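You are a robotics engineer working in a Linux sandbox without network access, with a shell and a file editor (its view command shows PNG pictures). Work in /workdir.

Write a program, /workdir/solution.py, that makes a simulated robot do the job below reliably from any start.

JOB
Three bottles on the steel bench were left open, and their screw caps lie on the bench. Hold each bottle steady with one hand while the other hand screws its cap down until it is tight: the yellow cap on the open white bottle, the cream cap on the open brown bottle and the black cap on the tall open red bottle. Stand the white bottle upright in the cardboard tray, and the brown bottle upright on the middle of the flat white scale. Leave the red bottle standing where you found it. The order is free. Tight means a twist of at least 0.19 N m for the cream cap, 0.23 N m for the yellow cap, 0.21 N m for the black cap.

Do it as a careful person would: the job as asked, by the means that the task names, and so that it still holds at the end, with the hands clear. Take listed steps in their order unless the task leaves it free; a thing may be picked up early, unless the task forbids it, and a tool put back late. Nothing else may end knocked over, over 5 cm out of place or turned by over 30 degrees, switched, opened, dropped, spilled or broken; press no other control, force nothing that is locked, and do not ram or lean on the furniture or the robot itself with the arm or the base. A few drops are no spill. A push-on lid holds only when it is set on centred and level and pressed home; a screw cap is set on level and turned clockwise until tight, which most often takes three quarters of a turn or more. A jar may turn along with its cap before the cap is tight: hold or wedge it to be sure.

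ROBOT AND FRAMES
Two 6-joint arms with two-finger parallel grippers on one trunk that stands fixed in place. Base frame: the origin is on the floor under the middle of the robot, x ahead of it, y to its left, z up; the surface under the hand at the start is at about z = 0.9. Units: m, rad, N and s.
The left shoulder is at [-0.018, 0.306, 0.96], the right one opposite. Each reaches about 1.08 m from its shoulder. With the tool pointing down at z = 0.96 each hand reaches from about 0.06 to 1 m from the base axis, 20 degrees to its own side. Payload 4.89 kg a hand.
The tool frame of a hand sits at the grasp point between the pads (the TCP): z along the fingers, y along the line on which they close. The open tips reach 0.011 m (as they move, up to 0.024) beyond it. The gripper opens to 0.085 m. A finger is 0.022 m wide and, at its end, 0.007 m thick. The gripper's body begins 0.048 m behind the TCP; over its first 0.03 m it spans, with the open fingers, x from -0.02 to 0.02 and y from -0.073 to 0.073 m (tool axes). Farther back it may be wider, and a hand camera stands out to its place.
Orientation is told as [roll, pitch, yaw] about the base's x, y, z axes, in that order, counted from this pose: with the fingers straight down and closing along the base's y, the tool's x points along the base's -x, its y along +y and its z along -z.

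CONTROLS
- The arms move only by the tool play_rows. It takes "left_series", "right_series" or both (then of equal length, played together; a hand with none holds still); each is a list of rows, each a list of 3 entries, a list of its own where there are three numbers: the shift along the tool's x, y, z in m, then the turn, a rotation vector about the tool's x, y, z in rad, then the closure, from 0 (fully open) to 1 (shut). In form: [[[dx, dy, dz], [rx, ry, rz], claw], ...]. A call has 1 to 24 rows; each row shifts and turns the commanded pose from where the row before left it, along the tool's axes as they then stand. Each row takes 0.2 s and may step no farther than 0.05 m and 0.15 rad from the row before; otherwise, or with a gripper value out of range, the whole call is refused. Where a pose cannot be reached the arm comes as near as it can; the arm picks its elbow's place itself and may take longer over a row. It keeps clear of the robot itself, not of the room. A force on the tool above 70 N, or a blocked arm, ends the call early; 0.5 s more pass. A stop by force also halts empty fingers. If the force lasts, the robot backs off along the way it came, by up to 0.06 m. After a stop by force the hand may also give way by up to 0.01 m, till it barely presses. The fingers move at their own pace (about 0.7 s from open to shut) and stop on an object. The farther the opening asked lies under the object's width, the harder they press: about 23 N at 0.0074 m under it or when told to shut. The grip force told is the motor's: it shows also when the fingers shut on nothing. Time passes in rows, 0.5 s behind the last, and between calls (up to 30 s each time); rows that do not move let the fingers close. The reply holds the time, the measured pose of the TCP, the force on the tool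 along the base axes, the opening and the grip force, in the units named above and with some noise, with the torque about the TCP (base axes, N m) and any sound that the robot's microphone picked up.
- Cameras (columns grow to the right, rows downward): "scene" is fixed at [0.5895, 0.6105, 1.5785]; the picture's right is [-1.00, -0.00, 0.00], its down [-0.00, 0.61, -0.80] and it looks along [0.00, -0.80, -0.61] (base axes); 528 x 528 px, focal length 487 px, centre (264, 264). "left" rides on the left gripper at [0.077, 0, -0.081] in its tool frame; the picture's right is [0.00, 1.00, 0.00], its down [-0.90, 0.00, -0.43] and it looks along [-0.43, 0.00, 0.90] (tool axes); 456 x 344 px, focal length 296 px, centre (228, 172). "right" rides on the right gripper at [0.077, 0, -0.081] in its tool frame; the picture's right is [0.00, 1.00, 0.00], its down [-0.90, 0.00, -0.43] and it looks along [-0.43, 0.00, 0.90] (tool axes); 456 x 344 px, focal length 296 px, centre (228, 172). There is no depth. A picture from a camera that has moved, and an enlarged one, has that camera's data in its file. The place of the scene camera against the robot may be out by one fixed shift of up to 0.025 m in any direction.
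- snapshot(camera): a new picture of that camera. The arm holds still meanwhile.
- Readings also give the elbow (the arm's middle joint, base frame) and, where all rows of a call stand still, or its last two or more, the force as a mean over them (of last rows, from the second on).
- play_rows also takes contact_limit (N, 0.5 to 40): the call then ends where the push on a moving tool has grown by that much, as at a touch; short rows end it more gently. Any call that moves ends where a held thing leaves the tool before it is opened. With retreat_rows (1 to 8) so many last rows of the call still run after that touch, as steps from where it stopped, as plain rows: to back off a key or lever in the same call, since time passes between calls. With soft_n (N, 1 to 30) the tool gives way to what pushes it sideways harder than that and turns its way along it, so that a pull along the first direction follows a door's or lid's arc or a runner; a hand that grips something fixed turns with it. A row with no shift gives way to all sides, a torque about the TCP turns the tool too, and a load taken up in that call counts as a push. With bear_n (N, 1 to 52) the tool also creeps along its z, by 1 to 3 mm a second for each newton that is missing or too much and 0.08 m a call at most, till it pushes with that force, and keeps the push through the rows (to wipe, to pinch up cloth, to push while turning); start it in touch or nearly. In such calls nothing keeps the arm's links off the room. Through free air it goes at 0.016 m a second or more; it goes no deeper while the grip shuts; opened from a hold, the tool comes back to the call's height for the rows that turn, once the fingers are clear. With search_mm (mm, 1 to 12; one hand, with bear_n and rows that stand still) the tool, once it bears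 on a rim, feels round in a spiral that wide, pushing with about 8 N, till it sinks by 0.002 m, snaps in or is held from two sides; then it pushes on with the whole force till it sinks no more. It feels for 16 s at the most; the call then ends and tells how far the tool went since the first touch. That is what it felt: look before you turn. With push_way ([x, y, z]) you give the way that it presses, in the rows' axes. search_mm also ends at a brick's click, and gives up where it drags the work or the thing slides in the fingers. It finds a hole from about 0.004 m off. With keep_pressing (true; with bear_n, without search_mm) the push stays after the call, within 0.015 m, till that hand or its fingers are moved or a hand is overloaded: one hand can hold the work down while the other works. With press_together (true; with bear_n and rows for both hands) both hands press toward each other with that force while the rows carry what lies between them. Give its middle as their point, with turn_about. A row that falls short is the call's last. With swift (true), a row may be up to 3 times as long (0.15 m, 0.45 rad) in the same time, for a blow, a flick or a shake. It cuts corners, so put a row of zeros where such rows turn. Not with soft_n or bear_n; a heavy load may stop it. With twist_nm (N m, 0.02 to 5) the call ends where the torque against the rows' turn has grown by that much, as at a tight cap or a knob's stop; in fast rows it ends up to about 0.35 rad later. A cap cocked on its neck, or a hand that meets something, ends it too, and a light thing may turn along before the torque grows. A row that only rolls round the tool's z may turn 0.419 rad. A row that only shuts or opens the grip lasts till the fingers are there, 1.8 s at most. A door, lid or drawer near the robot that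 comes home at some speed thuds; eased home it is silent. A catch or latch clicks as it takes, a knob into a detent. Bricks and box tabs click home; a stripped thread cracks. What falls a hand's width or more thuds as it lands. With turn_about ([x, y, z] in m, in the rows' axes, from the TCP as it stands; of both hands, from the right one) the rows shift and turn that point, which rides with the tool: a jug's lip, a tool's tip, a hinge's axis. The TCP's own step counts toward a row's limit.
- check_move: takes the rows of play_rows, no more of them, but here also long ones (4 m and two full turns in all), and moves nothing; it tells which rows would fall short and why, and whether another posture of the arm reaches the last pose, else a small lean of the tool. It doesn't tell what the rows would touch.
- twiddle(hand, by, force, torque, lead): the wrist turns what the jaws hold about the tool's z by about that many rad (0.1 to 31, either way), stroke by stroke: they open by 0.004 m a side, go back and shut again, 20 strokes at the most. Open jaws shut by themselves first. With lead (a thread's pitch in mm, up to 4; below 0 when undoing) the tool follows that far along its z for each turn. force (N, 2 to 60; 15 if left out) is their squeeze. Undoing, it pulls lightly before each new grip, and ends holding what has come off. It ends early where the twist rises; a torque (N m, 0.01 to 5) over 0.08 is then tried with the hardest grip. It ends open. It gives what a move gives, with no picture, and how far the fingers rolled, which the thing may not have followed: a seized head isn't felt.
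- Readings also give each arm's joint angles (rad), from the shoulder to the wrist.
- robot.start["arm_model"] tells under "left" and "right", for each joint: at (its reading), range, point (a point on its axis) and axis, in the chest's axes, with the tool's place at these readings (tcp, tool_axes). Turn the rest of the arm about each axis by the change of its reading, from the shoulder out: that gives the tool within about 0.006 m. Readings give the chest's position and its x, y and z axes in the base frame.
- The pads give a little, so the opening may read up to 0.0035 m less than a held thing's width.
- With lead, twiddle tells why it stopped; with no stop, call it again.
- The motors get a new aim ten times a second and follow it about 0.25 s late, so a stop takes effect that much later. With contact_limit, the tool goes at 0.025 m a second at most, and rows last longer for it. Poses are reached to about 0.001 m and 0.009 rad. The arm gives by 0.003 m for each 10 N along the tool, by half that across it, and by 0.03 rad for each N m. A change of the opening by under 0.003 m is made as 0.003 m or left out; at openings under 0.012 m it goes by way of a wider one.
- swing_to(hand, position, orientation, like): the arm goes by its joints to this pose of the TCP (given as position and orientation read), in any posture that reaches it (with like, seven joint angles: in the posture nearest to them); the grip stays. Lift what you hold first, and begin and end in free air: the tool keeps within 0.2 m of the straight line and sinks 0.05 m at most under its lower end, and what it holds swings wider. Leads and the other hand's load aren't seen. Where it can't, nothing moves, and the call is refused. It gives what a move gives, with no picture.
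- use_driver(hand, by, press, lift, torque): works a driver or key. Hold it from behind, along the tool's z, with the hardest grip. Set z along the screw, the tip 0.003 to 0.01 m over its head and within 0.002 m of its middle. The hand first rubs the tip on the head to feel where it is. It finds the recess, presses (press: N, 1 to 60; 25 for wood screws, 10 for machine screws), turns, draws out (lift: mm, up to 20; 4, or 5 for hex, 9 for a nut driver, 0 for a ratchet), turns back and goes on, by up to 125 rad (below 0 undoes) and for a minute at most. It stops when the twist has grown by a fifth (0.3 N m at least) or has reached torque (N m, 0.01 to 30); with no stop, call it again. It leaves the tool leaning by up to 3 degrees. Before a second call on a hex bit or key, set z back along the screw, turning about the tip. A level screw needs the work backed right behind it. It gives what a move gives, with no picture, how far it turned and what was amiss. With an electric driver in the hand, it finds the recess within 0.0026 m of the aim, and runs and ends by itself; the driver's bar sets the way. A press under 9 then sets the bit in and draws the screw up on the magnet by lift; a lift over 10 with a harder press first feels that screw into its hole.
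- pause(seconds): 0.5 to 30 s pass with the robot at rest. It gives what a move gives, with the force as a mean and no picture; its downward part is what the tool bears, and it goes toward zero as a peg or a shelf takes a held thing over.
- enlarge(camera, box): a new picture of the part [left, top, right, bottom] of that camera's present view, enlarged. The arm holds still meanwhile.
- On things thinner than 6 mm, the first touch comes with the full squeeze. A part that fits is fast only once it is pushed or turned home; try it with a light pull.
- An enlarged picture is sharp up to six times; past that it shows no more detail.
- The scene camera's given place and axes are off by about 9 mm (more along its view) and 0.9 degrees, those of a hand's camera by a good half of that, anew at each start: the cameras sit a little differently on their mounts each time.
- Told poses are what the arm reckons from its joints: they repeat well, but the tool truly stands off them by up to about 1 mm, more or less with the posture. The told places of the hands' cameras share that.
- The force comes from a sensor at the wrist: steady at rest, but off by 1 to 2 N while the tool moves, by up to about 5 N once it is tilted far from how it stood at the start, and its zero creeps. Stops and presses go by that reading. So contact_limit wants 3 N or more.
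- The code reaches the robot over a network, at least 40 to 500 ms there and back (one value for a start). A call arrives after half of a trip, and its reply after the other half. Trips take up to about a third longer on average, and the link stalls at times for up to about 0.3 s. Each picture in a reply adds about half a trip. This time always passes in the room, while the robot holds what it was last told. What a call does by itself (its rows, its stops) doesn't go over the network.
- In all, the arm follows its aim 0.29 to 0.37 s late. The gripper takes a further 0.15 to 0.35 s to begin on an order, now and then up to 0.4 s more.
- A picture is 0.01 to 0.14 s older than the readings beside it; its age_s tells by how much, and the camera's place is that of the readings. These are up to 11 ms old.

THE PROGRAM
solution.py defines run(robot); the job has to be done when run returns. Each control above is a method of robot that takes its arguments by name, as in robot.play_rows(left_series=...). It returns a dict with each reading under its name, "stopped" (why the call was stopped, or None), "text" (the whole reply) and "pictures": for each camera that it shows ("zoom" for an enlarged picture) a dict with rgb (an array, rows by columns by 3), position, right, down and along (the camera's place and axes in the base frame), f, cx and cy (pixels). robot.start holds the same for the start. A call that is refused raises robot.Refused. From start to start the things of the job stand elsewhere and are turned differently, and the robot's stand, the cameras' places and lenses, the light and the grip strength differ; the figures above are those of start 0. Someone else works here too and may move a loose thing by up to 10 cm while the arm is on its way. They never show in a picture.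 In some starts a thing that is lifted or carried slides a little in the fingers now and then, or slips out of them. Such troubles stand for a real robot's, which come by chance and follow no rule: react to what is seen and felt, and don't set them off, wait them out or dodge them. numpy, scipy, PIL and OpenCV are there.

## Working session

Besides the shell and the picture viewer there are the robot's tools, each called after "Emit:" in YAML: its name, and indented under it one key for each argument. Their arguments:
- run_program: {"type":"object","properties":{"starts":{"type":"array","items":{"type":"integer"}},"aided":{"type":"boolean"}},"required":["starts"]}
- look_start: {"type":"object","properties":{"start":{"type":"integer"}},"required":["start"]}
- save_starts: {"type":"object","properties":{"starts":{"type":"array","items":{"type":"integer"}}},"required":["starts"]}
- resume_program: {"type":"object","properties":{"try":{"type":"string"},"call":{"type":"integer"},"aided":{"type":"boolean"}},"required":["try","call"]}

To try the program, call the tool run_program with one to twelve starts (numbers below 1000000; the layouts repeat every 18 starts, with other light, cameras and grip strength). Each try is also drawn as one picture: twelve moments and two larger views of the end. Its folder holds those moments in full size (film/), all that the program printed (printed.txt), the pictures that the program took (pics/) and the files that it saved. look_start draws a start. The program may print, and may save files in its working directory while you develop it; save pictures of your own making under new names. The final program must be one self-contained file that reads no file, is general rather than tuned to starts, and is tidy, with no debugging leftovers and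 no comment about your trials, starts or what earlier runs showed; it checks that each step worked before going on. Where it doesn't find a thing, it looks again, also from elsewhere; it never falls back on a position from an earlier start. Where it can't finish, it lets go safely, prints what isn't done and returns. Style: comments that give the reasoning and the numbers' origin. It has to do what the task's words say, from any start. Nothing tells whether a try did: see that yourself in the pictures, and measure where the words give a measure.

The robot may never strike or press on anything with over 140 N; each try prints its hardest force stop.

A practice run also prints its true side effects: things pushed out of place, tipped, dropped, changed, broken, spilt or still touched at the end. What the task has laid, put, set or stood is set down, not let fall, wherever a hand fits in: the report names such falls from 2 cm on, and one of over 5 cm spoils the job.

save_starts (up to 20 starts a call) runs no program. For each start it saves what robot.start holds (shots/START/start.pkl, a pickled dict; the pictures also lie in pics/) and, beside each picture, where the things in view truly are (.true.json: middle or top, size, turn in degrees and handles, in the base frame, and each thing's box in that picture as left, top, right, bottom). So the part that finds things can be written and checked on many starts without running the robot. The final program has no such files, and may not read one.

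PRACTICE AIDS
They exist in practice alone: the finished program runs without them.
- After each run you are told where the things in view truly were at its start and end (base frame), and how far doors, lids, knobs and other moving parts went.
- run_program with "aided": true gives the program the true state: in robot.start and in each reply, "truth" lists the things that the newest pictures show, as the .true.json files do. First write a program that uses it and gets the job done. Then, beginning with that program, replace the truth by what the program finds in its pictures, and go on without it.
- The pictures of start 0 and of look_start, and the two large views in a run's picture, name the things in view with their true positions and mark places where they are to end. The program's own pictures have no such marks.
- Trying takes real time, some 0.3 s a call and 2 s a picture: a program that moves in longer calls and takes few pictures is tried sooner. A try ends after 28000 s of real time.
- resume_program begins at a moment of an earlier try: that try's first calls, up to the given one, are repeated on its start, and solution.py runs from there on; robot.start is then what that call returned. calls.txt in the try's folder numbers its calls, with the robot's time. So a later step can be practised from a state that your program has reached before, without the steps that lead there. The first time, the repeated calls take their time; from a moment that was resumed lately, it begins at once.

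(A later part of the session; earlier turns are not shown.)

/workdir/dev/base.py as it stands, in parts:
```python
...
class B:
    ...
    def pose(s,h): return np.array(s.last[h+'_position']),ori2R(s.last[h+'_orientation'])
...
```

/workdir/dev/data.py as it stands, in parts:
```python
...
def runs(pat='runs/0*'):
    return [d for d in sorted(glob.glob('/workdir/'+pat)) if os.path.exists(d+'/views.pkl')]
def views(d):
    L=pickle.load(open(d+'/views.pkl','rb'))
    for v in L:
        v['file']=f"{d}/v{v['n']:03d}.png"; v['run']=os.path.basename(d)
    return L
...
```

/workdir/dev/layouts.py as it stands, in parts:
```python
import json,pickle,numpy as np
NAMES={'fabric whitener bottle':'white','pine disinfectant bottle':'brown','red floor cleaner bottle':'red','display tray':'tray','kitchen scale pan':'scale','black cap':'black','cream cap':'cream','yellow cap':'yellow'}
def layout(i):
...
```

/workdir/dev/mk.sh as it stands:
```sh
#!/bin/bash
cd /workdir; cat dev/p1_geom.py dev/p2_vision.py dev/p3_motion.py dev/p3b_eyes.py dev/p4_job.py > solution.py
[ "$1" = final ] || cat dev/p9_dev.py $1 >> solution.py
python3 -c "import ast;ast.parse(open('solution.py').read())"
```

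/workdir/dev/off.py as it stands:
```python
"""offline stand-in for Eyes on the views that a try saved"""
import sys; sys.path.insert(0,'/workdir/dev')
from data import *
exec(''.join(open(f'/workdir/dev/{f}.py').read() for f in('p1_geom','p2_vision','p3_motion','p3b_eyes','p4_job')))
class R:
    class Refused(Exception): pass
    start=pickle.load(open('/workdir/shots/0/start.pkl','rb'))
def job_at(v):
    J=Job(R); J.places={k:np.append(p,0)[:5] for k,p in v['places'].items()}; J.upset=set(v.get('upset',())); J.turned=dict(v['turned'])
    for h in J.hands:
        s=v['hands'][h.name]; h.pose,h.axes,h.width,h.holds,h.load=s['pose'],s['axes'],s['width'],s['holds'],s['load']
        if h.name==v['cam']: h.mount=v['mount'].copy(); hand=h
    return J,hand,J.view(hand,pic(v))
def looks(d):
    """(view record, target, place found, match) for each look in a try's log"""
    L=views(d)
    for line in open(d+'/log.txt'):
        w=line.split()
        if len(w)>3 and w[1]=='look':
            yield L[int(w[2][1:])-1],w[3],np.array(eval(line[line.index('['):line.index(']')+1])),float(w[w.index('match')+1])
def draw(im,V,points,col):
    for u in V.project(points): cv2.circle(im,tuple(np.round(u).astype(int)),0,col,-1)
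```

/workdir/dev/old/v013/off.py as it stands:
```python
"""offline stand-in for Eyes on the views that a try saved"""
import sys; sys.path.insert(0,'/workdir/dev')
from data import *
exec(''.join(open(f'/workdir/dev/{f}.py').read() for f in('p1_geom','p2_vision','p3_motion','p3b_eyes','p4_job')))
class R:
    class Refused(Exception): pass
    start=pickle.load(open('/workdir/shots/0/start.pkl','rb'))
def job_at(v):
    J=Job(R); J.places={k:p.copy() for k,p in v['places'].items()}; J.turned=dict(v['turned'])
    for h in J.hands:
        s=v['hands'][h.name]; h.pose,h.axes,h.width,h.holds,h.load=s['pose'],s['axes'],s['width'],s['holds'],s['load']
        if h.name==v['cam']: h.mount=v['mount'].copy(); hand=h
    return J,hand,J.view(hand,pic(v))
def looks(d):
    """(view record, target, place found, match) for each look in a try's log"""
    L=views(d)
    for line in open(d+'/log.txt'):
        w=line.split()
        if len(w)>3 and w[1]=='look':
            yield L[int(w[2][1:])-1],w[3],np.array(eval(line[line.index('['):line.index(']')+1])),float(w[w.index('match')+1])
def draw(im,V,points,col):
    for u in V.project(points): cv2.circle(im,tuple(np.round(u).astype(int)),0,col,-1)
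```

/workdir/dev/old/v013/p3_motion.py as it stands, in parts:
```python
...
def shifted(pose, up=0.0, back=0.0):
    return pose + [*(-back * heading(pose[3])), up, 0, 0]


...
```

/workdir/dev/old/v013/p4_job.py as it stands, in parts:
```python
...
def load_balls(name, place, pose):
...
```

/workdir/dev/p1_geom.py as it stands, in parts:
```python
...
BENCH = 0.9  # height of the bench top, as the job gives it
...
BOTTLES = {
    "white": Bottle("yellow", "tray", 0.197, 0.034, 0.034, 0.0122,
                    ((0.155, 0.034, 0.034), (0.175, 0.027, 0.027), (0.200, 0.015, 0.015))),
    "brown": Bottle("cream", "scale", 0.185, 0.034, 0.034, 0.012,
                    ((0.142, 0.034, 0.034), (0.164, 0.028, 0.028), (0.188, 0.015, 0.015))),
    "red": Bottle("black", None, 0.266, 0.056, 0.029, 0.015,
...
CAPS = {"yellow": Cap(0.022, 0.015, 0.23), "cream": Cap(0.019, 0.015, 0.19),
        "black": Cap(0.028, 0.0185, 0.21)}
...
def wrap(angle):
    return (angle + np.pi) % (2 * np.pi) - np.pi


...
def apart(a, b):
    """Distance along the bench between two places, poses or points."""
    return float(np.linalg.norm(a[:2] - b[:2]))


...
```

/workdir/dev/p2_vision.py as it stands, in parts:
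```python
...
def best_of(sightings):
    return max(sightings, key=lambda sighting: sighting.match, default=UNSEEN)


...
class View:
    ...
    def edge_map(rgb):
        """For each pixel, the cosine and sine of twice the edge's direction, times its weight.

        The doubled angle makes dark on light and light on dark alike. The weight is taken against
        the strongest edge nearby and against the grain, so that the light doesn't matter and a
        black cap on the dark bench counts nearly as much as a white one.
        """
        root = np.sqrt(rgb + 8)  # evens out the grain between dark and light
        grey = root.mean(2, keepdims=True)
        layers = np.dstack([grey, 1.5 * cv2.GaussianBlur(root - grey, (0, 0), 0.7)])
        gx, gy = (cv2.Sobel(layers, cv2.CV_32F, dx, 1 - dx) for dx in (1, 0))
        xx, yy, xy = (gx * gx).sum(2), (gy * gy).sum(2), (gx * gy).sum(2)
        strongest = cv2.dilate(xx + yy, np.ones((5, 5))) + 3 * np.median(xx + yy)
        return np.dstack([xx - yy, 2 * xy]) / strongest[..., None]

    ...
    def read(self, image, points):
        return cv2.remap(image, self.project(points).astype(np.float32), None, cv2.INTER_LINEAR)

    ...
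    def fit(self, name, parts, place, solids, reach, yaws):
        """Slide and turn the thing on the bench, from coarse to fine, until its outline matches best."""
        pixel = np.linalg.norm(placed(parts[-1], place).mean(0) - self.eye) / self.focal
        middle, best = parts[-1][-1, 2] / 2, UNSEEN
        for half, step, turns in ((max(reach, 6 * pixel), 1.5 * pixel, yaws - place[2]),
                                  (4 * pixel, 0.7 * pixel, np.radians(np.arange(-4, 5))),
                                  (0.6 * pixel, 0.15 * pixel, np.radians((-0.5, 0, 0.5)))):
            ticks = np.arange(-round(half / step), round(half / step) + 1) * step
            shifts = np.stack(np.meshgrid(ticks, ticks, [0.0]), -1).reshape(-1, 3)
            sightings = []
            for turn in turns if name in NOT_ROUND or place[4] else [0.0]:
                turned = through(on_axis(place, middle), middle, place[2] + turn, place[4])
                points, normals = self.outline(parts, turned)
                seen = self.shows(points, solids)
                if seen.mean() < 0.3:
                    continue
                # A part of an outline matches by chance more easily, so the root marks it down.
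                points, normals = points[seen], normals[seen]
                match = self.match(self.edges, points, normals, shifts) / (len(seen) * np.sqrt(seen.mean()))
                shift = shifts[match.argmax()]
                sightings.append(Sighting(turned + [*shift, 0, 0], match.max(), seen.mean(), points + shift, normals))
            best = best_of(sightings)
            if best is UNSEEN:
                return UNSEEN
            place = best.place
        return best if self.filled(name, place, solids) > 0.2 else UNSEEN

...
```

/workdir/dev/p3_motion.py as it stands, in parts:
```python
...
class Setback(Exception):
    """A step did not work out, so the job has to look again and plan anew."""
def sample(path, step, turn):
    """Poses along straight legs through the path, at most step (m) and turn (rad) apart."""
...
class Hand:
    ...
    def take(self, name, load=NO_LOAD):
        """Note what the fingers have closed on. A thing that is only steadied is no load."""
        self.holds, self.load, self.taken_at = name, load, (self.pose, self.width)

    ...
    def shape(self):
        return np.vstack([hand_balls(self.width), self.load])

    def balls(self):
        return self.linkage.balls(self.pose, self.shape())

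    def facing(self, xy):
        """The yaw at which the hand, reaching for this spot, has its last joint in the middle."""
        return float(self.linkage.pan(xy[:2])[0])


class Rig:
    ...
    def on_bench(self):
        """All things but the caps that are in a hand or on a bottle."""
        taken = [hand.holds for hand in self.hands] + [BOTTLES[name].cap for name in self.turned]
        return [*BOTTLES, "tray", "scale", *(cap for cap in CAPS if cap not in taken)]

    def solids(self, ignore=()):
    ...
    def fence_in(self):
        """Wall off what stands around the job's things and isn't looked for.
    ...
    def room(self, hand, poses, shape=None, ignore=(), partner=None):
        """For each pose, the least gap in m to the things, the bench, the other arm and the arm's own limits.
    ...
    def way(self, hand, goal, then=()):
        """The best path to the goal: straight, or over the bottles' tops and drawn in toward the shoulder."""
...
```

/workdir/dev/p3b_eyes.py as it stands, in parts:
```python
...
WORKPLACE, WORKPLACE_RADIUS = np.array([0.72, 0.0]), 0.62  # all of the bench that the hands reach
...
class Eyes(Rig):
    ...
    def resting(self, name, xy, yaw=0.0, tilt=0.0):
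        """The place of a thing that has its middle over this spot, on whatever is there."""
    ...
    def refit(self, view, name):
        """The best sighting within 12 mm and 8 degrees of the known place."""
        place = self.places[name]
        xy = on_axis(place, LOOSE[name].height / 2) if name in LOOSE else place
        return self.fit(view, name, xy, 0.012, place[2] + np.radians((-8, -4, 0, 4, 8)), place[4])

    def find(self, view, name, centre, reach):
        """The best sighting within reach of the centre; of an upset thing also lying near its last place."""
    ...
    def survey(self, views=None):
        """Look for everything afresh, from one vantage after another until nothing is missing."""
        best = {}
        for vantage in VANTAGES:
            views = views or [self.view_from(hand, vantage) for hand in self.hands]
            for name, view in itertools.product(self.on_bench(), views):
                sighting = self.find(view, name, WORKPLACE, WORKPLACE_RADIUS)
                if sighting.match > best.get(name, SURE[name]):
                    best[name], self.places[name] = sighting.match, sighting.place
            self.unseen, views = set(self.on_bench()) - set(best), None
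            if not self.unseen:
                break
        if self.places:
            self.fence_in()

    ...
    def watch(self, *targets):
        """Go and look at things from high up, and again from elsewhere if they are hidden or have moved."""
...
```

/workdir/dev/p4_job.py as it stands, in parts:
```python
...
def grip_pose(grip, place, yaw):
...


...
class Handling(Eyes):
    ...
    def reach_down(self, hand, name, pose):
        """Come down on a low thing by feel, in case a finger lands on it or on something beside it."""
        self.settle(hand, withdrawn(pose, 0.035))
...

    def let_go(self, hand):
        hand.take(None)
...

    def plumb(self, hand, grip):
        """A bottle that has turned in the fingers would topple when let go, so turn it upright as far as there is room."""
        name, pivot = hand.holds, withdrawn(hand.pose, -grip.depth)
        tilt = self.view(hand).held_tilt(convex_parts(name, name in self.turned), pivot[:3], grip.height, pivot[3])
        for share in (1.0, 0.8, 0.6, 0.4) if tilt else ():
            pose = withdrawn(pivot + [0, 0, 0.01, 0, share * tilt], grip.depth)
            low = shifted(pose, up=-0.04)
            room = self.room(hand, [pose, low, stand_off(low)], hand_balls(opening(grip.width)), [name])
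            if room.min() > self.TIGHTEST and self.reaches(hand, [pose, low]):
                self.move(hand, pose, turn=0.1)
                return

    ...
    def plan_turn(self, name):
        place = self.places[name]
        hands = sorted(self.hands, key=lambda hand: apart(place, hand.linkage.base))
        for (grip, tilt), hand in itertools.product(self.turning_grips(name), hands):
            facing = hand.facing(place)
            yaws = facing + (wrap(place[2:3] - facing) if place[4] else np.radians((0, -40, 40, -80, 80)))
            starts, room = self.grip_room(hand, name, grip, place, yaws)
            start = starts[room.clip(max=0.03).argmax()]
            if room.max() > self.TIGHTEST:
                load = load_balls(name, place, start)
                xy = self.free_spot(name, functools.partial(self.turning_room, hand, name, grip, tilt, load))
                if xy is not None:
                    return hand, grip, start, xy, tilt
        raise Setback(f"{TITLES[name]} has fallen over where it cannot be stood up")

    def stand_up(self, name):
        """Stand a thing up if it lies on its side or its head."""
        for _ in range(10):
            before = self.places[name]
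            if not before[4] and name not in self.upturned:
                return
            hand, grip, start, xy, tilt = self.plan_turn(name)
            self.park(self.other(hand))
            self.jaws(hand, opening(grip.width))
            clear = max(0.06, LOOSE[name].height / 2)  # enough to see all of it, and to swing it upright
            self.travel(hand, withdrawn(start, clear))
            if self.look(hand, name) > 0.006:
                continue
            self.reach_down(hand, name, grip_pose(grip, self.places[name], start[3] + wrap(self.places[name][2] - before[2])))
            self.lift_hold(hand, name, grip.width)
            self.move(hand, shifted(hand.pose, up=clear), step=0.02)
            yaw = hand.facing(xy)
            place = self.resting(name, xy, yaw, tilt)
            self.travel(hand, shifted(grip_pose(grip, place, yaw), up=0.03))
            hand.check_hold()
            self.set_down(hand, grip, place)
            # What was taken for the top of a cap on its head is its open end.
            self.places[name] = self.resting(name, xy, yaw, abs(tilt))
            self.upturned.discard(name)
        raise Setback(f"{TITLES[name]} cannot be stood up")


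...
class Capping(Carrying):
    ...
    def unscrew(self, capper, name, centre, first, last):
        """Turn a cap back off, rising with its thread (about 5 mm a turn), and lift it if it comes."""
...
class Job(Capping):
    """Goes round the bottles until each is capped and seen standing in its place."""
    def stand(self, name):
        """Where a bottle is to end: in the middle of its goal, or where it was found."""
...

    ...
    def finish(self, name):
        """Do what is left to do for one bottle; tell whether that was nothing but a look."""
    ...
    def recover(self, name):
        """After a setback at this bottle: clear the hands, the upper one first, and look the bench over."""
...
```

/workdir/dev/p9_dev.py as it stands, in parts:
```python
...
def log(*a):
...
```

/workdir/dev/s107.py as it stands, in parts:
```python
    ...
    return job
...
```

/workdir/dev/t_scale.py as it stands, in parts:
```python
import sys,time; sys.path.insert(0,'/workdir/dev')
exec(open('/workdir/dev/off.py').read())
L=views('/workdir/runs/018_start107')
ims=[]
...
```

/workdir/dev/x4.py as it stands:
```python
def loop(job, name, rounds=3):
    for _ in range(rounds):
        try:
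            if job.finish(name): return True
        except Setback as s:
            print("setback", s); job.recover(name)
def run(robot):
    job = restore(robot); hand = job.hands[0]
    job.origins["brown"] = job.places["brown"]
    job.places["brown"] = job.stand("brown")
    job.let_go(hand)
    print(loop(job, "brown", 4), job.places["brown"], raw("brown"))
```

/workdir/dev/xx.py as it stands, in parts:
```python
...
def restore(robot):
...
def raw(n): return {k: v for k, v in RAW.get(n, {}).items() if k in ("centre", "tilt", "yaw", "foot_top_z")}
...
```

View /workdir/dev/t.png

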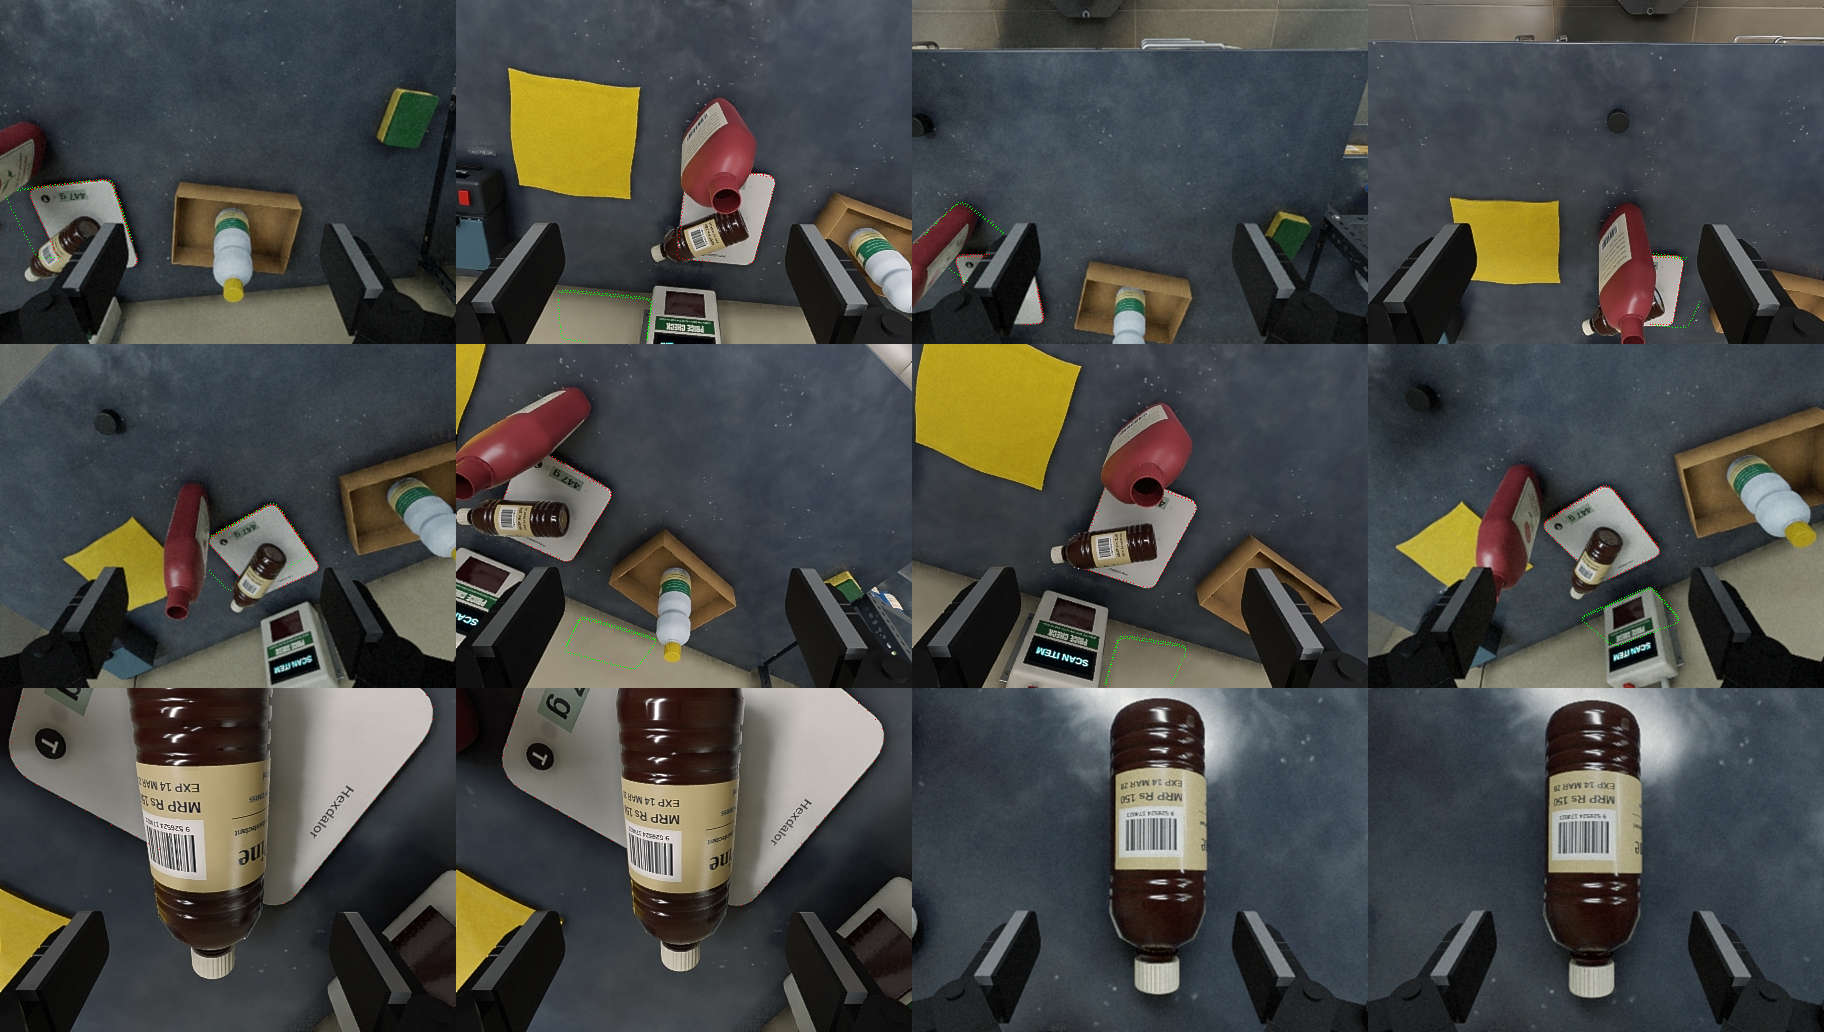

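```bash
cd /workdir; python3 - <<'EOF'
import re
def sub(f,a,b):
    s=open(f).read(); assert s.count(a)==1,(f,a,s.count(a)); open(f,'w').write(s.replace(a,b))
sub('dev/p2_vision.py',"((max(reach, 6 * pixel), 1.5 * pixel, yaws - place[2]),","((max(reach, 6 * pixel), max(reach / 60, 1.5 * pixel), yaws - place[2]),")
sub('dev/p3_motion.py','''        """All things but the caps that are in a hand or on a bottle."""
        taken = [hand.holds for hand in self.hands] + [BOTTLES[name].cap for name in self.turned]
        return [*BOTTLES, "tray", "scale", *(cap for cap in CAPS if cap not in taken)]
''','''        """All things but those that a hand carries and the caps that are on."""
        taken = [hand.holds for hand in self.hands if hand.load.size] + [BOTTLES[name].cap for name in self.turned]
        return [name for name in (*BOTTLES, "tray", "scale", *CAPS) if name not in taken]
''')
sub('dev/p3b_eyes.py','''                sighting = self.find(view, name, WORKPLACE, WORKPLACE_RADIUS)
''','''                sighting = self.find(view, name, WORKPLACE, WORKPLACE_RADIUS)
                if name in self.places:  # a thing that is partly covered is easier to confirm than to find
                    sighting = best_of([sighting, self.refit(view, name)])
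''')
sub('dev/p4_job.py','''        """A bottle that has turned in the fingers would topple when let go, so turn it upright as far as there is room."""
''','''        """A bottle that has turned in the fingers would topple when let go: right it as far as there is room."""
''')
sub('dev/p4_job.py','''            self.reach_down(hand, name, grip_pose(grip, self.places[name], start[3] + wrap(self.places[name][2] - before[2])))
''','''            place = self.places[name]
            self.reach_down(hand, name, grip_pose(grip, place, start[3] + wrap(place[2] - before[2])))
''')
EOF
cat > dev/t_way.py <<'EOF'
import sys,time; sys.path.insert(0,'/workdir/dev')
exec(open('/workdir/dev/off.py').read())
L=views('/workdir/runs/018_start107')
v=L[17]; J,hand,V=job_at(v); J.places['scale']=L[0]['places']['scale'].copy(); J.fence_in(); J.reaches=lambda *a:True
name='brown'; J.origins[name]=np.array([0.628,0.059,0,0,0])
hand,grip,start,xy,tilt=J.plan_turn(name); print(hand.name,grip,start,xy,tilt)
hand.pose=start; hand.width=0.067; hand.take(name,load_balls(name,J.places[name],start)); hand.pose=shifted(start,up=0.0925)
yaw=hand.facing(xy); goal=shifted(grip_pose(grip,J.resting(name,xy,yaw,tilt),yaw),up=0.03); print(goal,J.room(hand,[hand.pose,goal]))
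p=J.way(hand,goal); print(np.round(p,3))
P=sample([hand.pose,*p],0.025,0.15); c,r,_=hand.linkage.balls(P,hand.shape()); print(np.round((c[:,:,2]-r)[:,hand.linkage.BULKY+6:].min(1)-BENCH,3))
for d in runs('runs/013*'):
    line=[l for l in open(d+'/log.txt') if '-> survey' in l][0]; pl=eval(line[line.index('{'):line.rindex('}')+1].split('} ')[0].rstrip('}')+'}')
    import json,glob
    s=int(d.split('start')[1])%18; T={}
    for f in glob.glob(f'/workdir/shots/{s}/pics/*.true.json'):
        dd=json.load(open(f)); dd=dd if isinstance(dd,list) else dd.get('things',dd)
        for t in dd: T[t['name']]=t.get('centre',t.get('top'))
    NAMES={'fabric whitener bottle':'white','pine disinfectant bottle':'brown','red floor cleaner bottle':'red','display tray':'tray','kitchen scale pan':'scale','black cap':'black','cream cap':'cream','yellow cap':'yellow'}
    print(d[-3:],{n:int(1e3*apart(np.array(pl[n][0]),np.array(T[k]))) for k,n in NAMES.items() if k in T and n in pl})
EOF
python3 dev/t_way.py
```

```text
left Grip(height=0.09, depth=0.008, lean=np.float64(1.0821041362364843), width=0.067) [ 0.5920778   0.09774743  0.94106358  0.57246093 -0.48869219] [0.628 0.059] 0.0
[ 0.62140353  0.06152601  1.02375577 -0.36570825  1.08210414] [0.08650078 0.08953463]
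[[ 0.621  0.062  1.024 -0.366  1.082]]
[0.092 0.082 0.071 0.062 0.053 0.046 0.039 0.034 0.03  0.027 0.026 0.026
 0.027 0.03 ]
100 {'white': 1, 'brown': 1, 'red': 4, 'tray': 2, 'scale': 3, 'black': 3, 'cream': 2, 'yellow': 3}
101 {'white': 1, 'brown': 4, 'red': 5, 'tray': 2, 'scale': 11, 'black': 6, 'cream': 2}
102 {'white': 5, 'brown': 3, 'red': 4, 'tray': 10, 'scale': 4, 'black': 2, 'cream': 3, 'yellow': 6}
103 {'white': 3, 'brown': 2, 'red': 3, 'tray': 3, 'scale': 6, 'cream': 3, 'yellow': 3}
104 {'white': 7, 'brown': 4, 'red': 4, 'tray': 6, 'scale': 10}
105 {'white': 1, 'brown': 0, 'red': 2, 'tray': 4, 'scale': 2, 'black': 2, 'cream': 8}
106 {'white': 2, 'brown': 0, 'red': 3, 'tray': 1, 'scale': 4, 'black': 3, 'cream': 3, 'yellow': 3}
107 {'white': 3, 'brown': 5, 'red': 2, 'tray': 5, 'scale': 3, 'black': 4, 'cream': 6, 'yellow': 2}
108 {'white': 2, 'brown': 1, 'red': 1, 'tray': 5, 'scale': 2, 'black': 1, 'cream': 10, 'yellow': 2}
109 {'white': 2, 'brown': 6, 'red': 10, 'tray': 2, 'scale': 6, 'yellow': 2}
110 {'white': 1, 'brown': 3, 'red': 2, 'tray': 2, 'scale': 1, 'black': 1, 'cream': 1, 'yellow': 4}
111 {'white': 3, 'brown': 7, 'red': 4, 'tray': 8, 'scale': 6, 'black': 4, 'cream': 3, 'yellow': 5}
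```

```bash
cd /workdir; head -3 runs/018_start107/calls.txt; tail -25 runs/018_start107/calls.txt; ls -la --time-style=full-iso runs/018_start107/v0*.png | awk '{print $7,$9}'; cat dev/s107.py dev/x4.py > dev/xx.py; dev/mk.sh dev/xx.py
```

```text
1 0.8 s check_move
2 2.7 s play_rows
3 2.9 s snapshot
197 401.9 s play_rows
198 404.4 s play_rows
199 405.8 s play_rows
200 407.5 s play_rows
201 408.6 s check_move
202 412.6 s play_rows
203 414.5 s play_rows
204 415.5 s check_move
205 419.1 s play_rows
206 419.3 s snapshot
207 420.8 s play_rows
208 421.7 s check_move
209 422.8 s play_rows
210 422.9 s snapshot
211 424.9 s play_rows
212 427.1 s play_rows
213 429.4 s play_rows
214 431.2 s play_rows
215 438.0 s play_rows
216 439.4 s play_rows
217 441.1 s play_rows
218 443.1 s snapshot
219 443.9 s check_move
220 446.4 s play_rows
221 446.6 s snapshot
15:07:29.495117796 runs/018_start107/v001.png
15:08:19.887119533 runs/018_start107/v002.png
15:08:54.267120718 runs/018_start107/v003.png
15:09:39.731122285 runs/018_start107/v004.png
15:11:13.175125505 runs/018_start107/v005.png
15:12:02.547127207 runs/018_start107/v006.png
15:14:01.535131308 runs/018_start107/v007.png
15:14:55.279133160 runs/018_start107/v008.png
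15:17:06.035137666 runs/018_start107/v009.png
15:17:48.667139136 runs/018_start107/v010.png
15:19:39.131142943 runs/018_start107/v011.png
15:21:05.439145917 runs/018_start107/v012.png
15:23:34.199151044 runs/018_start107/v013.png
15:24:27.507152882 runs/018_start107/v014.png
15:26:31.639157160 runs/018_start107/v015.png
15:28:16.367160769 runs/018_start107/v016.png
15:32:20.031169167 runs/018_start107/v017.png
15:33:01.523170597 runs/018_start107/v018.png
15:35:09.215174998 runs/018_start107/v019.png
15:35:48.275176344 runs/018_start107/v020.png
```

```bash
cd /workdir; cat > dev/x4.py <<'EOF'
def loop(job, name, rounds=3):
    for _ in range(rounds):
        try:
            if job.finish(name): return True
        except Setback as s:
            print("setback", s); job.recover(name)
def run(robot):
    job = restore(robot); hand = job.hands[0]
    job.origins["brown"] = job.places["brown"]
    job.places["brown"] = job.stand("brown")
    job.let_go(hand); job.upset.add("brown")
    print(loop(job, "brown", 3), job.places["brown"], raw("brown"))
    job.watch("black"); job.upturned.add("black"); job.upset.add("black")
    try:
        job.stand_up("black")
    except Setback as s:
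        print("setback", s)
    job.watch("black"); print(job.places["black"], raw("black"))
EOF
cat dev/s107.py dev/x4.py > dev/xx.py; dev/mk.sh dev/xx.py
```

```text
(no output)
```

Emit:
resume_program:
  try: "013_start107"
  call: 128
  aided: true

```text
start 107: the program ran to its end; ended at 465 s after 117 calls; force stops 0; side effects: none; picture: runs/019_start107/film.png
truly, at the start (base frame, m): fabric whitener bottle middle [0.592, 0.187, 0.998], turned 30.0 degrees; pine disinfectant bottle middle [0.628, 0.058, 0.992], turned 105.0 degrees; red floor cleaner bottle middle [0.653, -0.167, 1.033], turned 150.0 degrees; display tray top [0.866, 0.199, 0.904], turned 166.0 degrees; kitchen scale pan top [0.857, -0.11, 0.918], turned -90.0 degrees; yellow cap middle [0.45, 0.24, 0.911], turned -90.0 degrees; black cap middle [0.43, -0.18, 0.914], turned -90.0 degrees; cream cap middle [0.45, 0.02, 0.909], turned -90.0 degrees
truly, at the end (base frame, m): fabric whitener bottle middle [0.859, 0.196, 1.002], turned 41.0 degrees; pine disinfectant bottle middle [0.858, -0.108, 1.01], turned -178.0 degrees; red floor cleaner bottle middle [0.653, -0.167, 1.033], turned 150.0 degrees; display tray top [0.866, 0.199, 0.904], turned 166.0 degrees; black cap middle [0.508, -0.101, 0.914], turned -7.0 degrees
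truly, parts that move: kitchen scale tare button slides from 0 (shut) to 2 (open) mm: -0 at the start, -0 to -0 on the way, -0 at the end; price checker switch turns from 8 (shut) to -8 (open) degrees: -8 at the start, -8 to -8 on the way, -8 at the end; printer power switch turns from 8 (shut) to -8 (open) degrees: 8 at the start, 8 to 8 on the way, 8 at the end
True [ 8.60049506e-01 -1.03224641e-01 -5.55111512e-18  1.80000000e-02
  0.00000000e+00] {'centre': [0.858, -0.108, 1.01], 'yaw': -178.0, 'tilt': 0, 'foot_top_z': [0.918, 1.103]}
[ 0.50877326 -0.09597699  0.37226827  0.          0.        ] {'centre': [0.508, -0.101, 0.914], 'yaw': -7.0, 'tilt': 180, 'foot_top_z': [0.9, 0.928]}
```

```bash
cd /workdir; cat runs/019_start107/log.txt | cut -c1-230
```

```text
 268.7 ODD 1 left {}  [858.9, -103.4, 1045.2, -0.966, 1.1] w 0.085 F [-2.4, -0.4, 2.2] M 0.37 {'heard': 'thud'}
 270.3 finish #2 brown
 270.3 watch #2 scale brown
 274.0   look v1 brown [0.818, -0.074, -1.017, 0.052, 1.571] shift 53.2 match 0.529 seen 1.0 err [-43.8, 83.2] cpu 3.7
 274.0   look v1 scale [0.86, -0.104, 0.013, 0.0, 0.0] shift 1.3 match 0.406 seen 0.512 err [3.3, 6.0] cpu 3.8
 282.4   look v2 brown [0.818, -0.074, -1.017, 0.052, 1.571] shift 0.0 match 0.0 seen 0.0 err [-43.8, 83.2] cpu 2.4
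 282.4   look v2 scale [0.86, -0.104, 0.013, 0.0, 0.0] shift 0.0 match 0.669 seen 0.914 err [3.3, 6.0] cpu 2.6
 287.9   look v3 brown [0.815, -0.073, -1.017, 0.052, 1.571] shift 3.1 match 0.555 seen 1.0 err [-46.8, 83.9] cpu 0.6
 287.9   look v3 scale [0.856, -0.104, 0.022, 0.0, 0.0] shift 4.6 match 0.464 seen 0.707 err [-1.2, 6.0] cpu 0.7
 287.9 carry #11 brown
 287.9 plan_turn #11 brown
 287.9   -> plan_turn right [0.09, 0.008, 1.571, 0.067] [0.863, -0.15, 0.96, -1.017, 0.0] [0.6, 0.087] 1.571
 298.3   look v4 brown [0.813, -0.08, -1.008, 0.052, 1.571] shift 7.1 match 0.498 seen 1.0 err [-49.2, 77.3] cpu 0.4
 298.3 plan_turn #17 brown
 298.3   -> plan_turn right [0.09, 0.008, 1.571, 0.067] [0.861, -0.156, 0.96, -1.008, 0.0] [0.6, 0.087] 1.571
 301.8   look v5 brown [0.813, -0.08, -1.008, 0.052, 1.571] shift 0.6 match 0.416 seen 0.832 err [-48.7, 76.9] cpu 0.4
 307.4   play 24 right {'contact_limit': 8}  [861.6, -156.2, 960.4, -1.007, 0.002] w 0.085 F [0.8, 0.5, 0.7] M 0.01 
 319.6   play 29 right {'contact_limit': 5}  10 (right hand): the force on the tool changed by as much as was asked; the [598.6, 85.8, 942.4, 0.569, 0.002] w 0.068 F [0.4, 0.1, -3.1] M -0.01 
 319.6   -> haul slid 0.4
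 322.5 plan_turn #31 brown
 322.5   -> plan_turn left [0.09, 0.008, 1.082, 0.067] [0.601, 0.088, 0.941, 0.572, -0.489] [0.628, 0.059] 0.0
 333.7   look v6 brown [0.525, 0.033, 0.572, 0.034, 1.571] shift 4.5 match 0.422 seen 1.0 err [-77.3, -49.6] cpu 0.3
 338.2   play 39 left {'contact_limit': 8}  [603.8, 84.5, 940.7, 0.58, -0.483] w 0.085 F [0.1, -1.1, 0.8] M -0.04 
 347.0   tilt v7 0.0
 349.2   play 45 left {'contact_limit': 5}  3 (left hand): the force on the tool changed by as much as was asked; the c [620.6, 62.0, 1028.4, -0.366, 1.084] w 0.067 F [-1.3, 0.7, -2.1] M 0.01 
 349.2   -> haul slid 34.644
 352.2 approach #47 brown
 355.9   -> approach left [0.11, 0.004, 1.1, 0.067] [[0.626, 0.062, 1.012, -0.889, 1.1], [0.626, 0.062, 1.042, -0.889, 1.1], [0.641, 0.051, 1.042, -0.894, 1.1], [0.655, 0.041, 1.06, -0.898, 1.1], [0.854, -0.101, 1.06, -0.965, 1.1]
 355.9   look v8 brown [0.616, 0.065, -0.365, 0.0, 0.0] shift 14.0 match 0.419 seen 0.929 err [-2.2, 3.2] cpu 0.0
 355.9 approach #51 brown
 359.5   -> approach left [0.11, 0.004, 1.1, 0.067] [[0.614, 0.068, 1.012, -0.887, 1.1], [0.614, 0.068, 1.042, -0.887, 1.1], [0.644, 0.046, 1.042, -0.897, 1.1], [0.659, 0.036, 1.06, -0.902, 1.1], [0.854, -0.101, 1.06, -0.965, 1.1]
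 359.5   look v9 brown [0.615, 0.065, -0.365, 0.0, 0.0] shift 0.5 match 0.407 seen 1.0 err [-2.7, 3.3] cpu 0.0
 364.0 haul #57 left
 369.6   tilt v10 0.0
 373.2   play 61 left {'contact_limit': 5}  11 (left hand): the force on the tool changed by as much as was asked; the  [854.6, -101.0, 1029.9, -0.96, 1.098] w 0.068 F [-1.9, 0.1, -0.9] M 0.27 
 373.2   -> haul slid 0.311
 376.2 watch #63 scale brown
 379.6   look v11 brown [0.861, -0.103, -0.0, 0.018, 0.0] shift 5.0 match 0.515 seen 1.0 err [2.6, 5.0] cpu 0.2
 379.6   look v11 scale [0.86, -0.105, 0.022, 0.0, 0.0] shift 4.8 match 0.409 seen 0.575 err [3.5, 5.4] cpu 0.3
 379.6 finish #66 brown
 379.6 watch #66 scale brown
 381.8   look v12 brown [0.86, -0.103, -0.0, 0.018, 0.0] shift 0.6 match 0.542 seen 1.0 err [2.0, 4.8] cpu 0.2
 381.8   look v12 scale [0.86, -0.105, 0.004, 0.0, 0.0] shift 1.0 match 0.425 seen 0.563 err [2.7, 4.8] cpu 0.3
 381.8 watch #69 black
 385.6   look v13 black [0.432, -0.175, -0.0, 0.0, 0.0] shift 2.5 match 0.62 seen 1.0 err [1.6, 5.0] cpu 1.1
 385.6 plan_turn #72 black
 385.6   -> plan_turn right [0.016, 0.018, -0.785, 0.037] [0.439, -0.164, 0.929, 0.975, -0.785] [0.487, -0.152] -1.571
 398.0   look v14 black [0.431, -0.179, -0.0, 0.0, 0.0] shift 3.9 match 0.45 seen 1.0 err [1.0, 1.2] cpu 0.2
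 402.1   play 80 right {'contact_limit': 8}  [437.6, -167.5, 928.3, 0.978, -0.786] w 0.057 F [0.7, -1.1, -0.6] M -0.11 
 413.1   play 85 right {'contact_limit': 5}  10 (right hand): the force on the tool changed by as much as was asked; the [472.6, -156.2, 932.6, 0.289, 0.784] w 0.037 F [0.8, 1.8, 0.7] M -0.12 
 413.1   -> haul slid 1.019
 416.3 plan_turn #87 black
 416.3   -> plan_turn right [0.016, 0.018, 1.571, 0.037] [0.489, -0.151, 0.937, 0.292, 0.0] [0.431, 0.001] 1.571
 420.9   look v15 black [0.474, -0.156, 0.292, 0.018, 1.571] shift 0.6 match 0.745 seen 1.0 err [-12.9, -3.7] cpu 0.3
 425.0   play 93 right {'contact_limit': 8}  [490.6, -151.2, 936.8, 0.288, -0.002] w 0.057 F [0.9, 0.0, 0.2] M 0.01 
 434.4   play 98 right {'contact_limit': 5}  10 (right hand): the force on the tool changed by as much as was asked; the [432.4, 3.0, 937.1, 0.609, 0.0] w 0.036 F [0.5, 0.7, 0.5] M -0.02 
 434.4   -> haul slid 0.1
 437.6 plan_turn #100 black
 437.6   -> plan_turn right [0.016, 0.018, 0.785, 0.037] [0.443, 0.01, 0.932, 0.608, -0.785] [0.509, -0.101] 0.0
 442.1   look v16 black [0.418, -0.004, 0.617, 0.018, 1.571] shift 3.1 match 0.555 seen 1.0 err [-10.2, -7.2] cpu 0.3
 447.2   play 107 right {'contact_limit': 8}  [441.5, 13.3, 931.5, 0.621, -0.791] w 0.056 F [1.0, -0.5, 0.2] M -0.12 
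 458.1   play 112 right {'contact_limit': 5}  9 (right hand): the force on the tool changed by as much as was asked; the  [496.7, -105.7, 931.5, 0.374, 0.787] w 0.036 F [1.7, 1.4, 1.4] M -0.06 
 458.1   -> haul slid 2.347
 460.9 watch #114 black
 464.8   look v17 black [0.509, -0.096, 0.372, 0.0, 0.0] shift 5.0 match 0.475 seen 1.0 err [0.8, 5.0] cpu 0.7
```

```bash
cd /workdir; python3 - <<'EOF'
import sys; sys.path.insert(0,'/workdir/dev')
from data import *
L=views('/workdir/runs/019_start107')
for n in (6,7,8): v=L[n-1]; print(n,np.round(v['hands'][v['cam']]['pose'],4),v['hands'][v['cam']]['width'],v['raw']['brown'])
cv2.imwrite('dev/t.png',np.hstack([cv2.imread(L[n-1]['file']) for n in (6,7,8,10)]))
EOF
sed -n 165,176p runs/019_start107/calls.txt; ls runs/019_start107/film
```

```text
6 [ 0.6372  0.1105  1.0221  0.5691 -0.491 ] 0.0853 {'name': 'pine disinfectant bottle', 'centre': [0.602, 0.083, 0.934], 'size': [0.068, 0.068, 0.185], 'yaw': -58.0, 'tilt': 90, 'foot_top_z': [0.89, 0.979]}
7 [ 0.6204  0.0622  1.0284 -0.3657  1.082 ] 0.0673 {'name': 'pine disinfectant bottle', 'centre': [0.617, 0.062, 0.992], 'size': [0.068, 0.068, 0.185], 'yaw': -173.0, 'tilt': 0, 'foot_top_z': [0.9, 1.085]}
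8 [ 0.579   0.1203  1.0216 -0.8872  1.098 ] 0.085 {'name': 'pine disinfectant bottle', 'centre': [0.618, 0.062, 0.992], 'size': [0.068, 0.068, 0.185], 'yaw': -173.0, 'tilt': 0, 'foot_top_z': [0.9, 1.085]}
165 333.9 s snapshot
166 335.8 s play_rows
167 338.2 s play_rows
168 340.5 s play_rows
169 342.3 s play_rows
170 343.3 s check_move
171 347.0 s play_rows
172 347.2 s snapshot
173 349.2 s play_rows
174 350.6 s play_rows
175 352.2 s play_rows
176 353.6 s play_rows
00_262s.png
01_279s.png
02_294s.png
03_310s.png
04_327s.png
05_347s.png
06_365s.png
07_386s.png
08_407s.png
09_429s.png
10_452s.png
11_465s.png
```

View /workdir/dev/t.png

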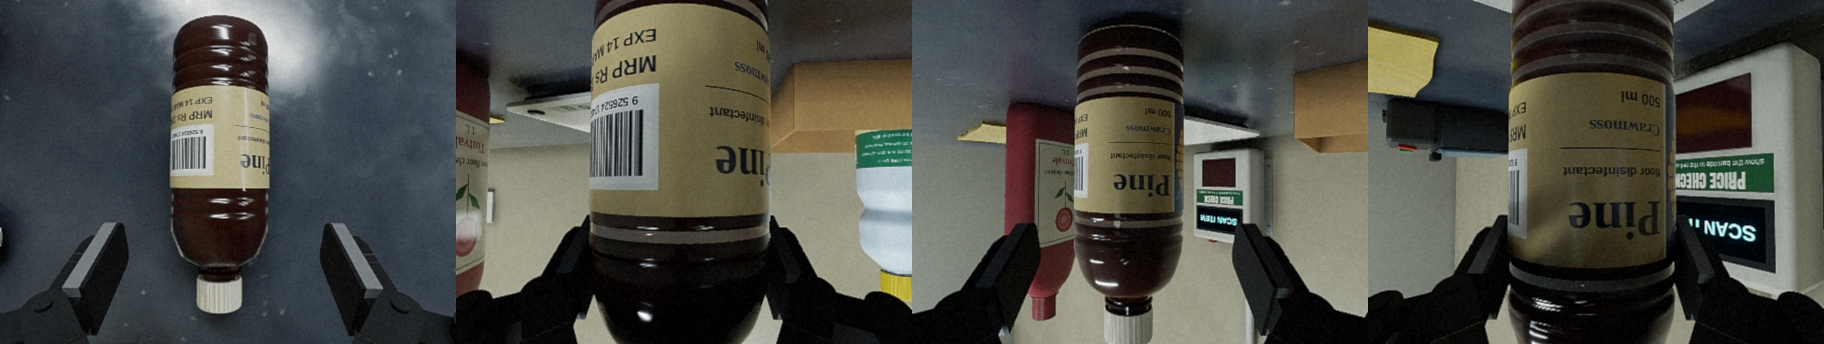

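```bash
cd /workdir; python3 dev/state.py 019_start107 17 > dev/s019.py; head -1 dev/s019.py; tail -2 runs/019_start107/calls.txt
cat > dev/x5.py <<'EOF'
DONE = []
_screw = Job.screw
def screw(self, capper, name, first, last):
    _screw(self, capper, name, first, last)
    if not DONE:
        DONE.append(1); self.tight.discard(name); self.unscrew(capper, name, capper.pose[:2], first, last)
        print("unscrewed", capper.holds, capper.pose, capper.width); raise Setback("test")
Job.screw = screw
def run(robot):
    job = restore(robot); job.upset.add("black"); job.origins["black"] = np.array([0.431, -0.179, 0, 0, 0])
    for _ in range(5):
        try:
            if job.finish("red"): break
        except Setback as s:
            print("setback", s, raw("black")); job.recover("red")
    print(job.tight, raw("black"), raw("red"))
EOF
cat dev/s019.py dev/x5.py > dev/xx.py; dev/mk.sh dev/xx.py
```

```text
STATE = {'places': {'white': [0.85696, 0.19914, -0.0, 0.004, 0.0], 'brown': [0.86005, -0.10322, -0.0, 0.018, 0.0], 'red': [0.65372, -0.16482, -0.54542, 0.0, 0.0], 'tray': [0.8662, 0.20137, -0.23998, 0.0, 0.0], 'scale': [0.85971, -0.10519, 0.00437, 0.0, 0.0], 'yellow': [0.4505, 0.24056, -0.0, 0.0, 0.0], 'cream': [0.45114, 0.02054, -0.0, 0.0, 0.0], 'black': [0.50877, -0.10102, 0.37227, 0.0, 0.0]}, 'turned': {'white': 7.695958595804022, 'brown': 7.6431223385392535}, 'mounts': {'right': [0.003, 0.0033, 0.0027, 0.0, 0.0, 0.0], 'left': [0.00127, 0.00158, -0.01462, -0.00779, 0.00069, 0.0]}}
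244 464.8 s play_rows
245 465.0 s snapshot
```

Emit:
resume_program:
  try: "019_start107"
  call: 245
  aided: true

```text
start 107: the program ran to its end; ended at 951 s after 236 calls; force stops 0; side effects: none; picture: runs/020_start107/film.png
truly, at the start (base frame, m): fabric whitener bottle middle [0.592, 0.187, 0.998], turned 30.0 degrees; pine disinfectant bottle middle [0.628, 0.058, 0.992], turned 105.0 degrees; red floor cleaner bottle middle [0.653, -0.167, 1.033], turned 150.0 degrees; display tray top [0.866, 0.199, 0.904], turned 166.0 degrees; kitchen scale pan top [0.857, -0.11, 0.918], turned -90.0 degrees; yellow cap middle [0.45, 0.24, 0.911], turned -90.0 degrees; black cap middle [0.43, -0.18, 0.914], turned -90.0 degrees; cream cap middle [0.45, 0.02, 0.909], turned -90.0 degrees
truly, at the end (base frame, m): fabric whitener bottle middle [0.859, 0.196, 1.002], turned 41.0 degrees; pine disinfectant bottle middle [0.865, -0.119, 1.01], turned 155.0 degrees; red floor cleaner bottle middle [0.653, -0.168, 1.033], turned 149.0 degrees; kitchen scale pan top [0.857, -0.11, 0.918], turned -90.0 degrees; black cap middle [0.653, -0.168, 1.156], turned 53.0 degrees; kitchen scale tare button middle [0.753, -0.165, 0.919], slid to -0.0 (shut 0.0, open 0.002); cream cap middle [0.865, -0.119, 1.097], turned 23.0 degrees; kitchen scale middle [0.839, -0.11, 0.909], turned -90.0 degrees; microfibre cloth middle [0.71, -0.407, 0.903], its own corners [[0.599, -0.293, 0.903], [0.594, -0.51, 0.904], [0.814, -0.517, 0.903], [0.819, -0.299, 0.904]], 100% lying open; yellow cap middle [0.859, 0.196, 1.094], turned -19.0 degrees
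truly, parts that move: kitchen scale tare button slides from 0 (shut) to 2 (open) mm: -0 at the start, -0 to -0 on the way, -0 at the end; price checker switch turns from 8 (shut) to -8 (open) degrees: -8 at the start, -8 to -8 on the way, -8 at the end; printer power switch turns from 8 (shut) to -8 (open) degrees: 8 at the start, 8 to 8 on the way, 8 at the end; left cupboard door turns from 0 (shut) to 100 (open) degrees: 0 at the start, 0 to 0 on the way, 0 at the end
setback the black cap did not go over the neck {'centre': [0.654, -0.172, 1.18], 'yaw': 111.0, 'tilt': 180, 'foot_top_z': [1.166, 1.194]}
unscrewed black [ 0.6526     -0.1679      1.2028      1.73501     0.00200005] 0.0367
setback test {'centre': [0.653, -0.168, 1.192], 'yaw': 58.0, 'tilt': 0, 'foot_top_z': [1.177, 1.206]}
{'red', 'white', 'brown'} {'centre': [0.653, -0.168, 1.156], 'yaw': 53.0, 'tilt': 0, 'foot_top_z': [1.142, 1.17]} {'centre': [0.653, -0.168, 1.033], 'yaw': 149.0, 'tilt': 0, 'foot_top_z': [0.9, 1.166]}
```

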